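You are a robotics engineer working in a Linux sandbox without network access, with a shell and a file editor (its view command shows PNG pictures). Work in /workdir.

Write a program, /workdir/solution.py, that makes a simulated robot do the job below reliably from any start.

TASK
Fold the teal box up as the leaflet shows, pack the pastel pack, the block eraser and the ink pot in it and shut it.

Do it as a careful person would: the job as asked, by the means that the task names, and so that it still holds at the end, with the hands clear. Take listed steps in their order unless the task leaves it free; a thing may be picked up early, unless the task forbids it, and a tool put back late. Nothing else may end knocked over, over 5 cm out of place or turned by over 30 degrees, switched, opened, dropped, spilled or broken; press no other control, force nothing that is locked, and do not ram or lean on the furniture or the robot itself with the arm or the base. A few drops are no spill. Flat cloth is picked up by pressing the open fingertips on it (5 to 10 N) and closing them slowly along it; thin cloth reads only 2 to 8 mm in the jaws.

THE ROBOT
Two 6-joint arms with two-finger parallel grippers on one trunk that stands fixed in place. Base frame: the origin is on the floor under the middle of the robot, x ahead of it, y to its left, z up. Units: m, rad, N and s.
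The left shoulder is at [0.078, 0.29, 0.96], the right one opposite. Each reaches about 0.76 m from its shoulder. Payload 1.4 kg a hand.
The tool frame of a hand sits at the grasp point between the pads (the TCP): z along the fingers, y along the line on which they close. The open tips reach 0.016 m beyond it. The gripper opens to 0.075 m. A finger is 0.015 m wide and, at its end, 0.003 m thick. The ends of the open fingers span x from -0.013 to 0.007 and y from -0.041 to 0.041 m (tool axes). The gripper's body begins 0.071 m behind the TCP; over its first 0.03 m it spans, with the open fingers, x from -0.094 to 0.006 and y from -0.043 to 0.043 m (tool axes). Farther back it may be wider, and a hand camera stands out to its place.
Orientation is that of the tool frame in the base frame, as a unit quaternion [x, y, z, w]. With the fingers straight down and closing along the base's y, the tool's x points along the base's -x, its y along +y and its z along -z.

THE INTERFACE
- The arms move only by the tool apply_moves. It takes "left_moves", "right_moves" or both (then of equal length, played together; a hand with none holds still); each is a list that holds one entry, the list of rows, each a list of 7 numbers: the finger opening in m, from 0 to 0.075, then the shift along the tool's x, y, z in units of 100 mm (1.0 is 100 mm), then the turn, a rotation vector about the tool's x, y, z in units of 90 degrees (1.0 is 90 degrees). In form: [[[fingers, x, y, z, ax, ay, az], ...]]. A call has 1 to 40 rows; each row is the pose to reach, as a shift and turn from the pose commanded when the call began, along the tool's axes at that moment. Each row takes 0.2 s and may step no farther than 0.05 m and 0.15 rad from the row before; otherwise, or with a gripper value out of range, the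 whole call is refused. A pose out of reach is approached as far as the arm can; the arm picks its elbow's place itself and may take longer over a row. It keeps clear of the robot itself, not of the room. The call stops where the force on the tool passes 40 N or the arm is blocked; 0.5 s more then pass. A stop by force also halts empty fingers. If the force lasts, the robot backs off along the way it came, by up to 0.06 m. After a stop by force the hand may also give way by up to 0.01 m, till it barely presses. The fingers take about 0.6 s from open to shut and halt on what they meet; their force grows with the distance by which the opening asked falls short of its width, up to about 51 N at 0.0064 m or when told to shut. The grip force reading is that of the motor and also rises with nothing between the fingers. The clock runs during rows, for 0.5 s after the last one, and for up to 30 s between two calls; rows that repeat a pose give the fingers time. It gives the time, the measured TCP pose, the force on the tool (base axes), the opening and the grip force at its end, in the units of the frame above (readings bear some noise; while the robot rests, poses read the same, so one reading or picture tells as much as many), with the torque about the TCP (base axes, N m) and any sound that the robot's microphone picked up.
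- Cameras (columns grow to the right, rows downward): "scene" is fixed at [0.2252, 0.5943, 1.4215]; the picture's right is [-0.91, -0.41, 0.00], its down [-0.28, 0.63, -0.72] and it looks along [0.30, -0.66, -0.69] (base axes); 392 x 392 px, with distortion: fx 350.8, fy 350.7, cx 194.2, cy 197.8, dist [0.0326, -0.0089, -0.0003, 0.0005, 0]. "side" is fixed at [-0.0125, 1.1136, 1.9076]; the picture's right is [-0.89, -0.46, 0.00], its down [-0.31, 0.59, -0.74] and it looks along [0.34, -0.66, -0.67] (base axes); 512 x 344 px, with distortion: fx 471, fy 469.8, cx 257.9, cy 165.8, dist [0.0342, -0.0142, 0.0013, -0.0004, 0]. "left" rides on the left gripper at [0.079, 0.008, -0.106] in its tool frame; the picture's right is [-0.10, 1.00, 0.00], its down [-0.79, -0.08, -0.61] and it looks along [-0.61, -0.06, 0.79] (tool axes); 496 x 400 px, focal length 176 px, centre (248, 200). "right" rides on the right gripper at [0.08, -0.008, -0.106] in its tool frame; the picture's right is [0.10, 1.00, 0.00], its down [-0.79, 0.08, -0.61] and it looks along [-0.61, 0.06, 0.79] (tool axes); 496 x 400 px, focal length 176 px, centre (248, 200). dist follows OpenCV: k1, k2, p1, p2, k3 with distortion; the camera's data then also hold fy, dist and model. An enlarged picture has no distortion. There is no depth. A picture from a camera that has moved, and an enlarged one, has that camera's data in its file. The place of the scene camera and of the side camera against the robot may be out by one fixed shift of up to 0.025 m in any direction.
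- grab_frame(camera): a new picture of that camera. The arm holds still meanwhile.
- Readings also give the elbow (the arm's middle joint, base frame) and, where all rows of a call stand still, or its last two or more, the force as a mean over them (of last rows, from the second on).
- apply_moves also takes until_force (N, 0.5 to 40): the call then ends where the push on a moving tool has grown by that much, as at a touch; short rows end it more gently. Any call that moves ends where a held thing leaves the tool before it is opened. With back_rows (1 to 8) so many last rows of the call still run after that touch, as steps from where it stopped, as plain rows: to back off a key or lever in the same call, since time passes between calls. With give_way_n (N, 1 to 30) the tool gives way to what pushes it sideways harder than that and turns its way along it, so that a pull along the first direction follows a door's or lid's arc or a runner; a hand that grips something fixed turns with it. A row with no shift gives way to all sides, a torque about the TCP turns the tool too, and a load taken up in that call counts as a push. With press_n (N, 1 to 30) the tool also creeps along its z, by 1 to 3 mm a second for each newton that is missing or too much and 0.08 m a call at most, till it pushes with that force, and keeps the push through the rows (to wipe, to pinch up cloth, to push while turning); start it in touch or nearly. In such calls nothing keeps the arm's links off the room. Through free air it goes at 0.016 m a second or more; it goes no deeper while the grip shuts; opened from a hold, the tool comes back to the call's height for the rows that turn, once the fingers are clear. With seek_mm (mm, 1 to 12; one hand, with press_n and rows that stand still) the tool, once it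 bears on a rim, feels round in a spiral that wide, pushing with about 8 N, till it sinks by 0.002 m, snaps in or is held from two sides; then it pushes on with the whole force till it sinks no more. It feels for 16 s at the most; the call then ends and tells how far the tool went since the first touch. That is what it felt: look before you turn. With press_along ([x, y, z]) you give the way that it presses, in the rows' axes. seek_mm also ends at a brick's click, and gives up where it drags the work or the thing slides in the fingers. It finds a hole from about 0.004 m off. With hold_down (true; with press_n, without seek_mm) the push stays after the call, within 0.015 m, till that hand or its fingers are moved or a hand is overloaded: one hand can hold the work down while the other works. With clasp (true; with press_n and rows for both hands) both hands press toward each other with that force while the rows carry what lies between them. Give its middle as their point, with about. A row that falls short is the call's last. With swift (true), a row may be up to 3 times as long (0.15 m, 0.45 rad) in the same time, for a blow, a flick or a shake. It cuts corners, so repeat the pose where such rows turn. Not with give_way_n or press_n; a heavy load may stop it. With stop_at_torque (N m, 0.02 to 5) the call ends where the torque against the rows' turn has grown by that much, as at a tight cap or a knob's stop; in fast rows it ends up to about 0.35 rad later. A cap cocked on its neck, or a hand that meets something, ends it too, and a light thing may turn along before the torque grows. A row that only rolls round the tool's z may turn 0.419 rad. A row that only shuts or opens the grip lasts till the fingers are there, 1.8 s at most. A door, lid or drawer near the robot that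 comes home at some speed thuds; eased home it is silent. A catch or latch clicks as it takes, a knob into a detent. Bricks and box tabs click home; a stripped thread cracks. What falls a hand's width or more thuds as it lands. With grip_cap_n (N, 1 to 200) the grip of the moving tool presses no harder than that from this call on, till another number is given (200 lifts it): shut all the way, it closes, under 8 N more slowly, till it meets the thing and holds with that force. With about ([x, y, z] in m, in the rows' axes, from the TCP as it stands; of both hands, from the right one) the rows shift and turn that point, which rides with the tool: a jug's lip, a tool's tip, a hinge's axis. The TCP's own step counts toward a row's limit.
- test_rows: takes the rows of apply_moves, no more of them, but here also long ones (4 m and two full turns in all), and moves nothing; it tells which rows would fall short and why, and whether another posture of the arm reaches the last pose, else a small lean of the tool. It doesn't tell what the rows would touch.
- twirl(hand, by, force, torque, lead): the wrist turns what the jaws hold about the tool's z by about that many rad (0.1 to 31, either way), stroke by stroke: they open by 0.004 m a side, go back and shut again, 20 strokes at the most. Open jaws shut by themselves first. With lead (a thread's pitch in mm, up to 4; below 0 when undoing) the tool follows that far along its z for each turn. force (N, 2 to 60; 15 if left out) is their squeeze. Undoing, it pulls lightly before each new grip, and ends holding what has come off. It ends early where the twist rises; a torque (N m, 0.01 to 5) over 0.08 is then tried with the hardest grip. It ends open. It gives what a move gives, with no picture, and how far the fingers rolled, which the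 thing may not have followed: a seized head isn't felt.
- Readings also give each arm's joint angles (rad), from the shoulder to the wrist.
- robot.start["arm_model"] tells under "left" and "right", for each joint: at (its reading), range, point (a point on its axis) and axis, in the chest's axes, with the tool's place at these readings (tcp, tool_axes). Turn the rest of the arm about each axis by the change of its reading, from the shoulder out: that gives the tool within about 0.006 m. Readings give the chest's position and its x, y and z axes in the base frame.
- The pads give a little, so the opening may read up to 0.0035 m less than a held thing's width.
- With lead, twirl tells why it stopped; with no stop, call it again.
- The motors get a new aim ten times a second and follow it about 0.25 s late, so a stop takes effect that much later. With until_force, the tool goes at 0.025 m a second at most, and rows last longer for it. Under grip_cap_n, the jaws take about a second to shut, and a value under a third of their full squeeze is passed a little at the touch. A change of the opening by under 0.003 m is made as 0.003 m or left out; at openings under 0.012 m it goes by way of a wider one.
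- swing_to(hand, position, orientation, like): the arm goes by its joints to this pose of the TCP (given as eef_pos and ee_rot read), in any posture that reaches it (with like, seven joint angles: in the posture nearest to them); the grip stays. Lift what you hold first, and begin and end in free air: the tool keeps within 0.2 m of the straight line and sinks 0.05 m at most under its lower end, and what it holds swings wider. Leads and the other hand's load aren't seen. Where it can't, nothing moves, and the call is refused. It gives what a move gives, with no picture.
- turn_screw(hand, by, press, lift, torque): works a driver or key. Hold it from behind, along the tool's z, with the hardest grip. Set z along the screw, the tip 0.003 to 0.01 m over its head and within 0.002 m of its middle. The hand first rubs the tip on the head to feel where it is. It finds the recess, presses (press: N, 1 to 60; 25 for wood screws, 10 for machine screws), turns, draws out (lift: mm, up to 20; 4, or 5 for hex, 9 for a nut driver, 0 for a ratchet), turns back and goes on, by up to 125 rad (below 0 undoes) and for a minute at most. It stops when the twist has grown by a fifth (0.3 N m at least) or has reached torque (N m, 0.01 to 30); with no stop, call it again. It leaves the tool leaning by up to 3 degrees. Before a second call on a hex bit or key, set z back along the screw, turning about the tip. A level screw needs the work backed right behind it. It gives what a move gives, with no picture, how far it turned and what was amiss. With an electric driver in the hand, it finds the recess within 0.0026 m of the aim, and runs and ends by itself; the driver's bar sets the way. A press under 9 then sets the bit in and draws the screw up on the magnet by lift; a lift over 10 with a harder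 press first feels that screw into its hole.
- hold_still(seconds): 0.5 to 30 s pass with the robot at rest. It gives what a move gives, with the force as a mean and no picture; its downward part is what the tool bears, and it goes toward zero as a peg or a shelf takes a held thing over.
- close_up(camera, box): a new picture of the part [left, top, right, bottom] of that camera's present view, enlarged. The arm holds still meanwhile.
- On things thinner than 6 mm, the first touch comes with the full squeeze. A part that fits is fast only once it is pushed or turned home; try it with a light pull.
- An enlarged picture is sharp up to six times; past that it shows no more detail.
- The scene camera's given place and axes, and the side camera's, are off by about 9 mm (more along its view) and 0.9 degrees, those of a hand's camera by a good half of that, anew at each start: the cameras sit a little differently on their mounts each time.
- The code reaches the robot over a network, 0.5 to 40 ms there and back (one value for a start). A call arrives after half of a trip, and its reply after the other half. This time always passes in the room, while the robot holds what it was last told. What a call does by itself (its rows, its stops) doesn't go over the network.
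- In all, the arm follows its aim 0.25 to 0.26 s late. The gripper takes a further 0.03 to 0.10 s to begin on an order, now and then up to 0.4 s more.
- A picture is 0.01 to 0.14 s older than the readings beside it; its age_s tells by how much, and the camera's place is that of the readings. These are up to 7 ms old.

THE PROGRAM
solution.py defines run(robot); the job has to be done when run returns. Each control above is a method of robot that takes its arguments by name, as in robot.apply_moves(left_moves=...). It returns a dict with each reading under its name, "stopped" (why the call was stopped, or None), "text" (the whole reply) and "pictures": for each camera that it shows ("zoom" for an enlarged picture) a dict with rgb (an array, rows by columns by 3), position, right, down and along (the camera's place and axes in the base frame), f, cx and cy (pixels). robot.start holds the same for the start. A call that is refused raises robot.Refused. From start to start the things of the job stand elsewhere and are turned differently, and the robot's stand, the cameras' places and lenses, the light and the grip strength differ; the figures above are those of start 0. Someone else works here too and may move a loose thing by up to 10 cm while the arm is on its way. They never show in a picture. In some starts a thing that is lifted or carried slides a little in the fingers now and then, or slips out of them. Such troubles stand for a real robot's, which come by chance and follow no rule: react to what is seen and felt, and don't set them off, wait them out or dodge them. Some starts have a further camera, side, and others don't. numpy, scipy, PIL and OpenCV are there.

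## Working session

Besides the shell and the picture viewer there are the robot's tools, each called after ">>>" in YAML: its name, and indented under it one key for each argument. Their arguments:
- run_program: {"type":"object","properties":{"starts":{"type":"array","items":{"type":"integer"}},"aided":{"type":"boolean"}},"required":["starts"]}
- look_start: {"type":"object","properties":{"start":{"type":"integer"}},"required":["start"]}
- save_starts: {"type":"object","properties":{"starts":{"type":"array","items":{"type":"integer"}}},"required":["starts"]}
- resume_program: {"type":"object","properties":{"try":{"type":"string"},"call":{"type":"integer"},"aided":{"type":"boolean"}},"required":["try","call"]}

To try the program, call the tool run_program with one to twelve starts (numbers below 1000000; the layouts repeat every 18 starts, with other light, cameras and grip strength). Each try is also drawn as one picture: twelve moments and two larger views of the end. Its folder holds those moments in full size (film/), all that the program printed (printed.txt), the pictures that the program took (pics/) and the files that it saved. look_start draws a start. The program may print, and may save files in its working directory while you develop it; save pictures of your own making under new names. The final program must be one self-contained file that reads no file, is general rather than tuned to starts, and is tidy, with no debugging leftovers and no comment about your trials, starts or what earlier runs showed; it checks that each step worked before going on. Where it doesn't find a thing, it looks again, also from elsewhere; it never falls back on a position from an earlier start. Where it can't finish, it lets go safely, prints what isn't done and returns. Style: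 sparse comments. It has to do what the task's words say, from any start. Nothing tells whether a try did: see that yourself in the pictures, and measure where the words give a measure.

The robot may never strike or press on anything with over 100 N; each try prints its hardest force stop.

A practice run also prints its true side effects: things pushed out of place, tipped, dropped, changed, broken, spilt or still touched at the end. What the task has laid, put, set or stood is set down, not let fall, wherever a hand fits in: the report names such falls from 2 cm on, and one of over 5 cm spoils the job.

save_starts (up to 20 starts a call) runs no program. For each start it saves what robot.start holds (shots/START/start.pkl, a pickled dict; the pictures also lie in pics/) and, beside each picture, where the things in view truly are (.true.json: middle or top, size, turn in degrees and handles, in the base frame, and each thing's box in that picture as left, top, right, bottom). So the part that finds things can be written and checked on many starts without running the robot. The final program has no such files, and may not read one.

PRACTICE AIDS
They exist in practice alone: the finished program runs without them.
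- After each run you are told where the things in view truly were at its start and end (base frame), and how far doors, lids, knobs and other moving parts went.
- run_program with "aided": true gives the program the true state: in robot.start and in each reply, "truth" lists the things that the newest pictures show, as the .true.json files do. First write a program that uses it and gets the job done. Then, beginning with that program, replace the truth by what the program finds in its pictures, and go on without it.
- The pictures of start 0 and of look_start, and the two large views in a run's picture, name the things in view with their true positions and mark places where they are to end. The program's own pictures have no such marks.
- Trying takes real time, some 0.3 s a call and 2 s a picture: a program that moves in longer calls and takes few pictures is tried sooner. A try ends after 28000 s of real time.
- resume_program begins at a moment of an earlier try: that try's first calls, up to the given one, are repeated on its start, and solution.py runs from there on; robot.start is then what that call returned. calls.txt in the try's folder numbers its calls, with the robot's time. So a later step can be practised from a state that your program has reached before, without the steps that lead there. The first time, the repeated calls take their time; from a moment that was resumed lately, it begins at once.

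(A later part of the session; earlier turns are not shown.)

```bash
cd /workdir; cmp solution.py tmp/final_092.py && python3 - <<'EOF'
import cv2, glob, numpy as np
rows = []
for n in 373, 375, 377, 383:
    r = sorted(glob.glob(f'runs/092_start{n}/pics/*_right.png')); l = sorted(glob.glob(f'runs/092_start{n}/pics/*_left.png'))
    ims = [cv2.imread(f)[:260, 60:460].copy() for f in (r[-2], r[-1], l[-1])]
    for im, f in zip(ims, (r[-2], r[-1], l[-1])): cv2.putText(im, f'{n} {f.split("/")[-1]}', (4, 252), 0, 0.5, (255, 255, 255), 2)
    rows.append(np.hstack(ims))
cv2.imwrite('tmp/v092.png', np.vstack(rows))
EOF
```

```text
(no output)
```

View /workdir/tmp/v092.png

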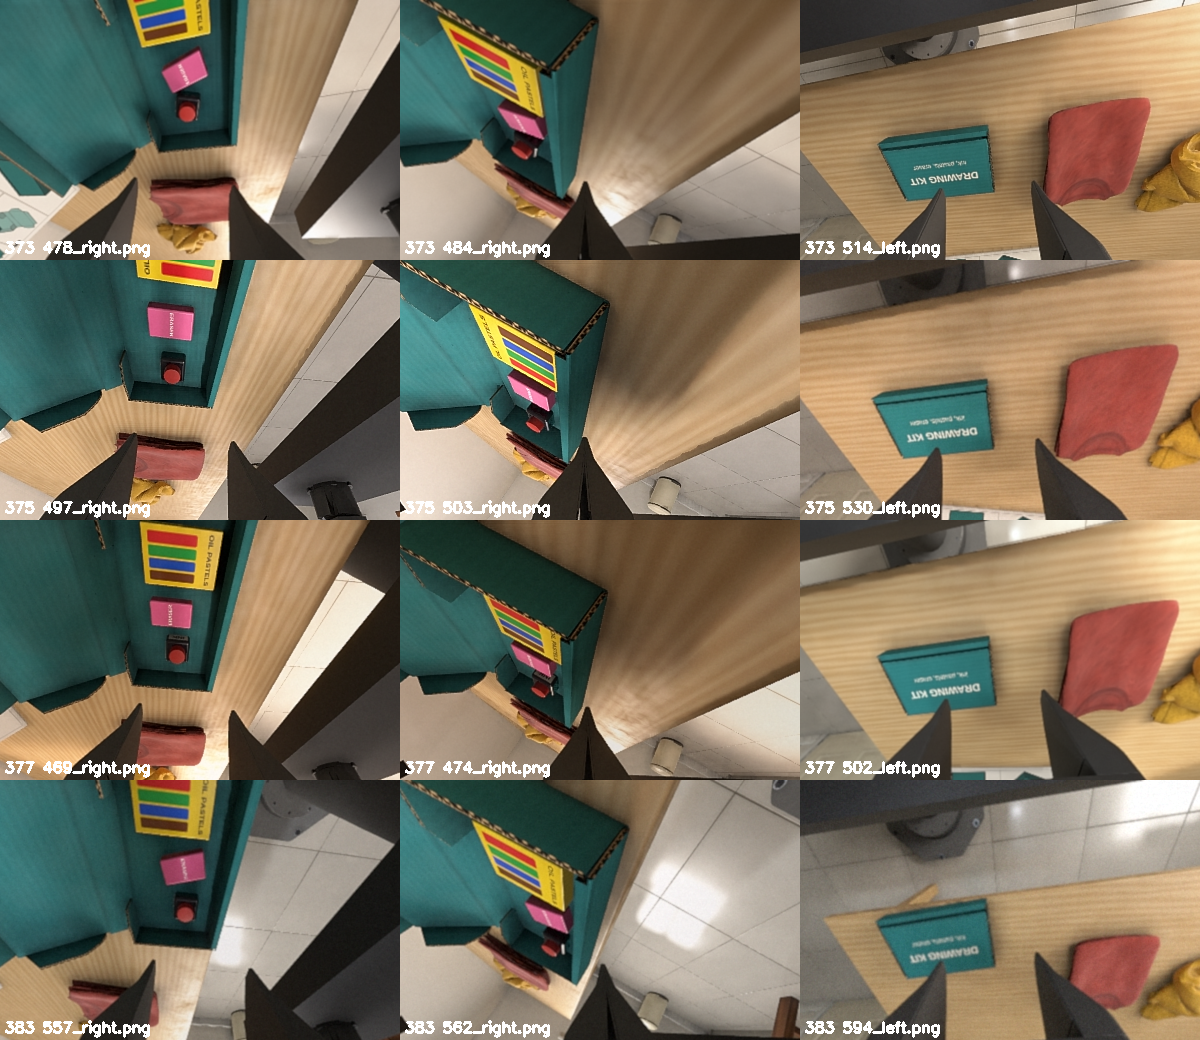

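```bash
cd /workdir && cmp solution.py tmp/final_092.py && echo same && python3 -m py_compile solution.py && wc -l solution.py && grep -n -E "open\(|pickle|imwrite|imread|np\.load|np\.save|truth|\.json" solution.py | head; echo ---; grep -n -E "^\s*#|  # " solution.py | head -60; echo ---; grep -n "print(" solution.py; echo ---; grep -n -E "^(import|from) " solution.py
```

```text
same
1952 solution.py
---
77:# ---------------------------------------------------------------- the blank
284:        # Ways to lie: the shapes that show, their tilt and their odds. Tumbles count only once it is upset.
377:# ---------------------------------------------------------------- the arms
385:# No part of a hand may be sent both nearer and lower than this.
678:# ---------------------------------------------------------------- the work cell
692:        # State: box x, y, z, yaw; each arm's lasting and local joint errors; later the box's first place.
770:                # Card that plays between loose fingers stops the call, and both arms then lose their lead.
933:        # The folded tray looks much the same from either end.
981:        # Seen from before it, the table's front face passes for a strip of its top.
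995:# ---------------------------------------------------------------- the job
999:# The lid's fold at which its flap hangs clear above the front wall.
1001:# The middle of the crease, the panel's width, and how far to bend it so that it stays about upright.
1003:# Where the left hand's outer finger goes while it works on the left side.
---
1107:                print(f'Setback while trying to {what}: {trouble}.')
1945:        print('The box is folded, packed and shut.')
1948:        print(f'Stopped: {trouble}. Not done: {left or "all of the job"}.')
---
6:import itertools
7:import re
8:from contextlib import suppress
9:from functools import partial
11:import cv2
12:import numpy as np
13:from scipy.ndimage import map_coordinates
14:from scipy.optimize import minimize
15:from scipy.spatial import KDTree
16:from scipy.spatial.transform import Rotation
```

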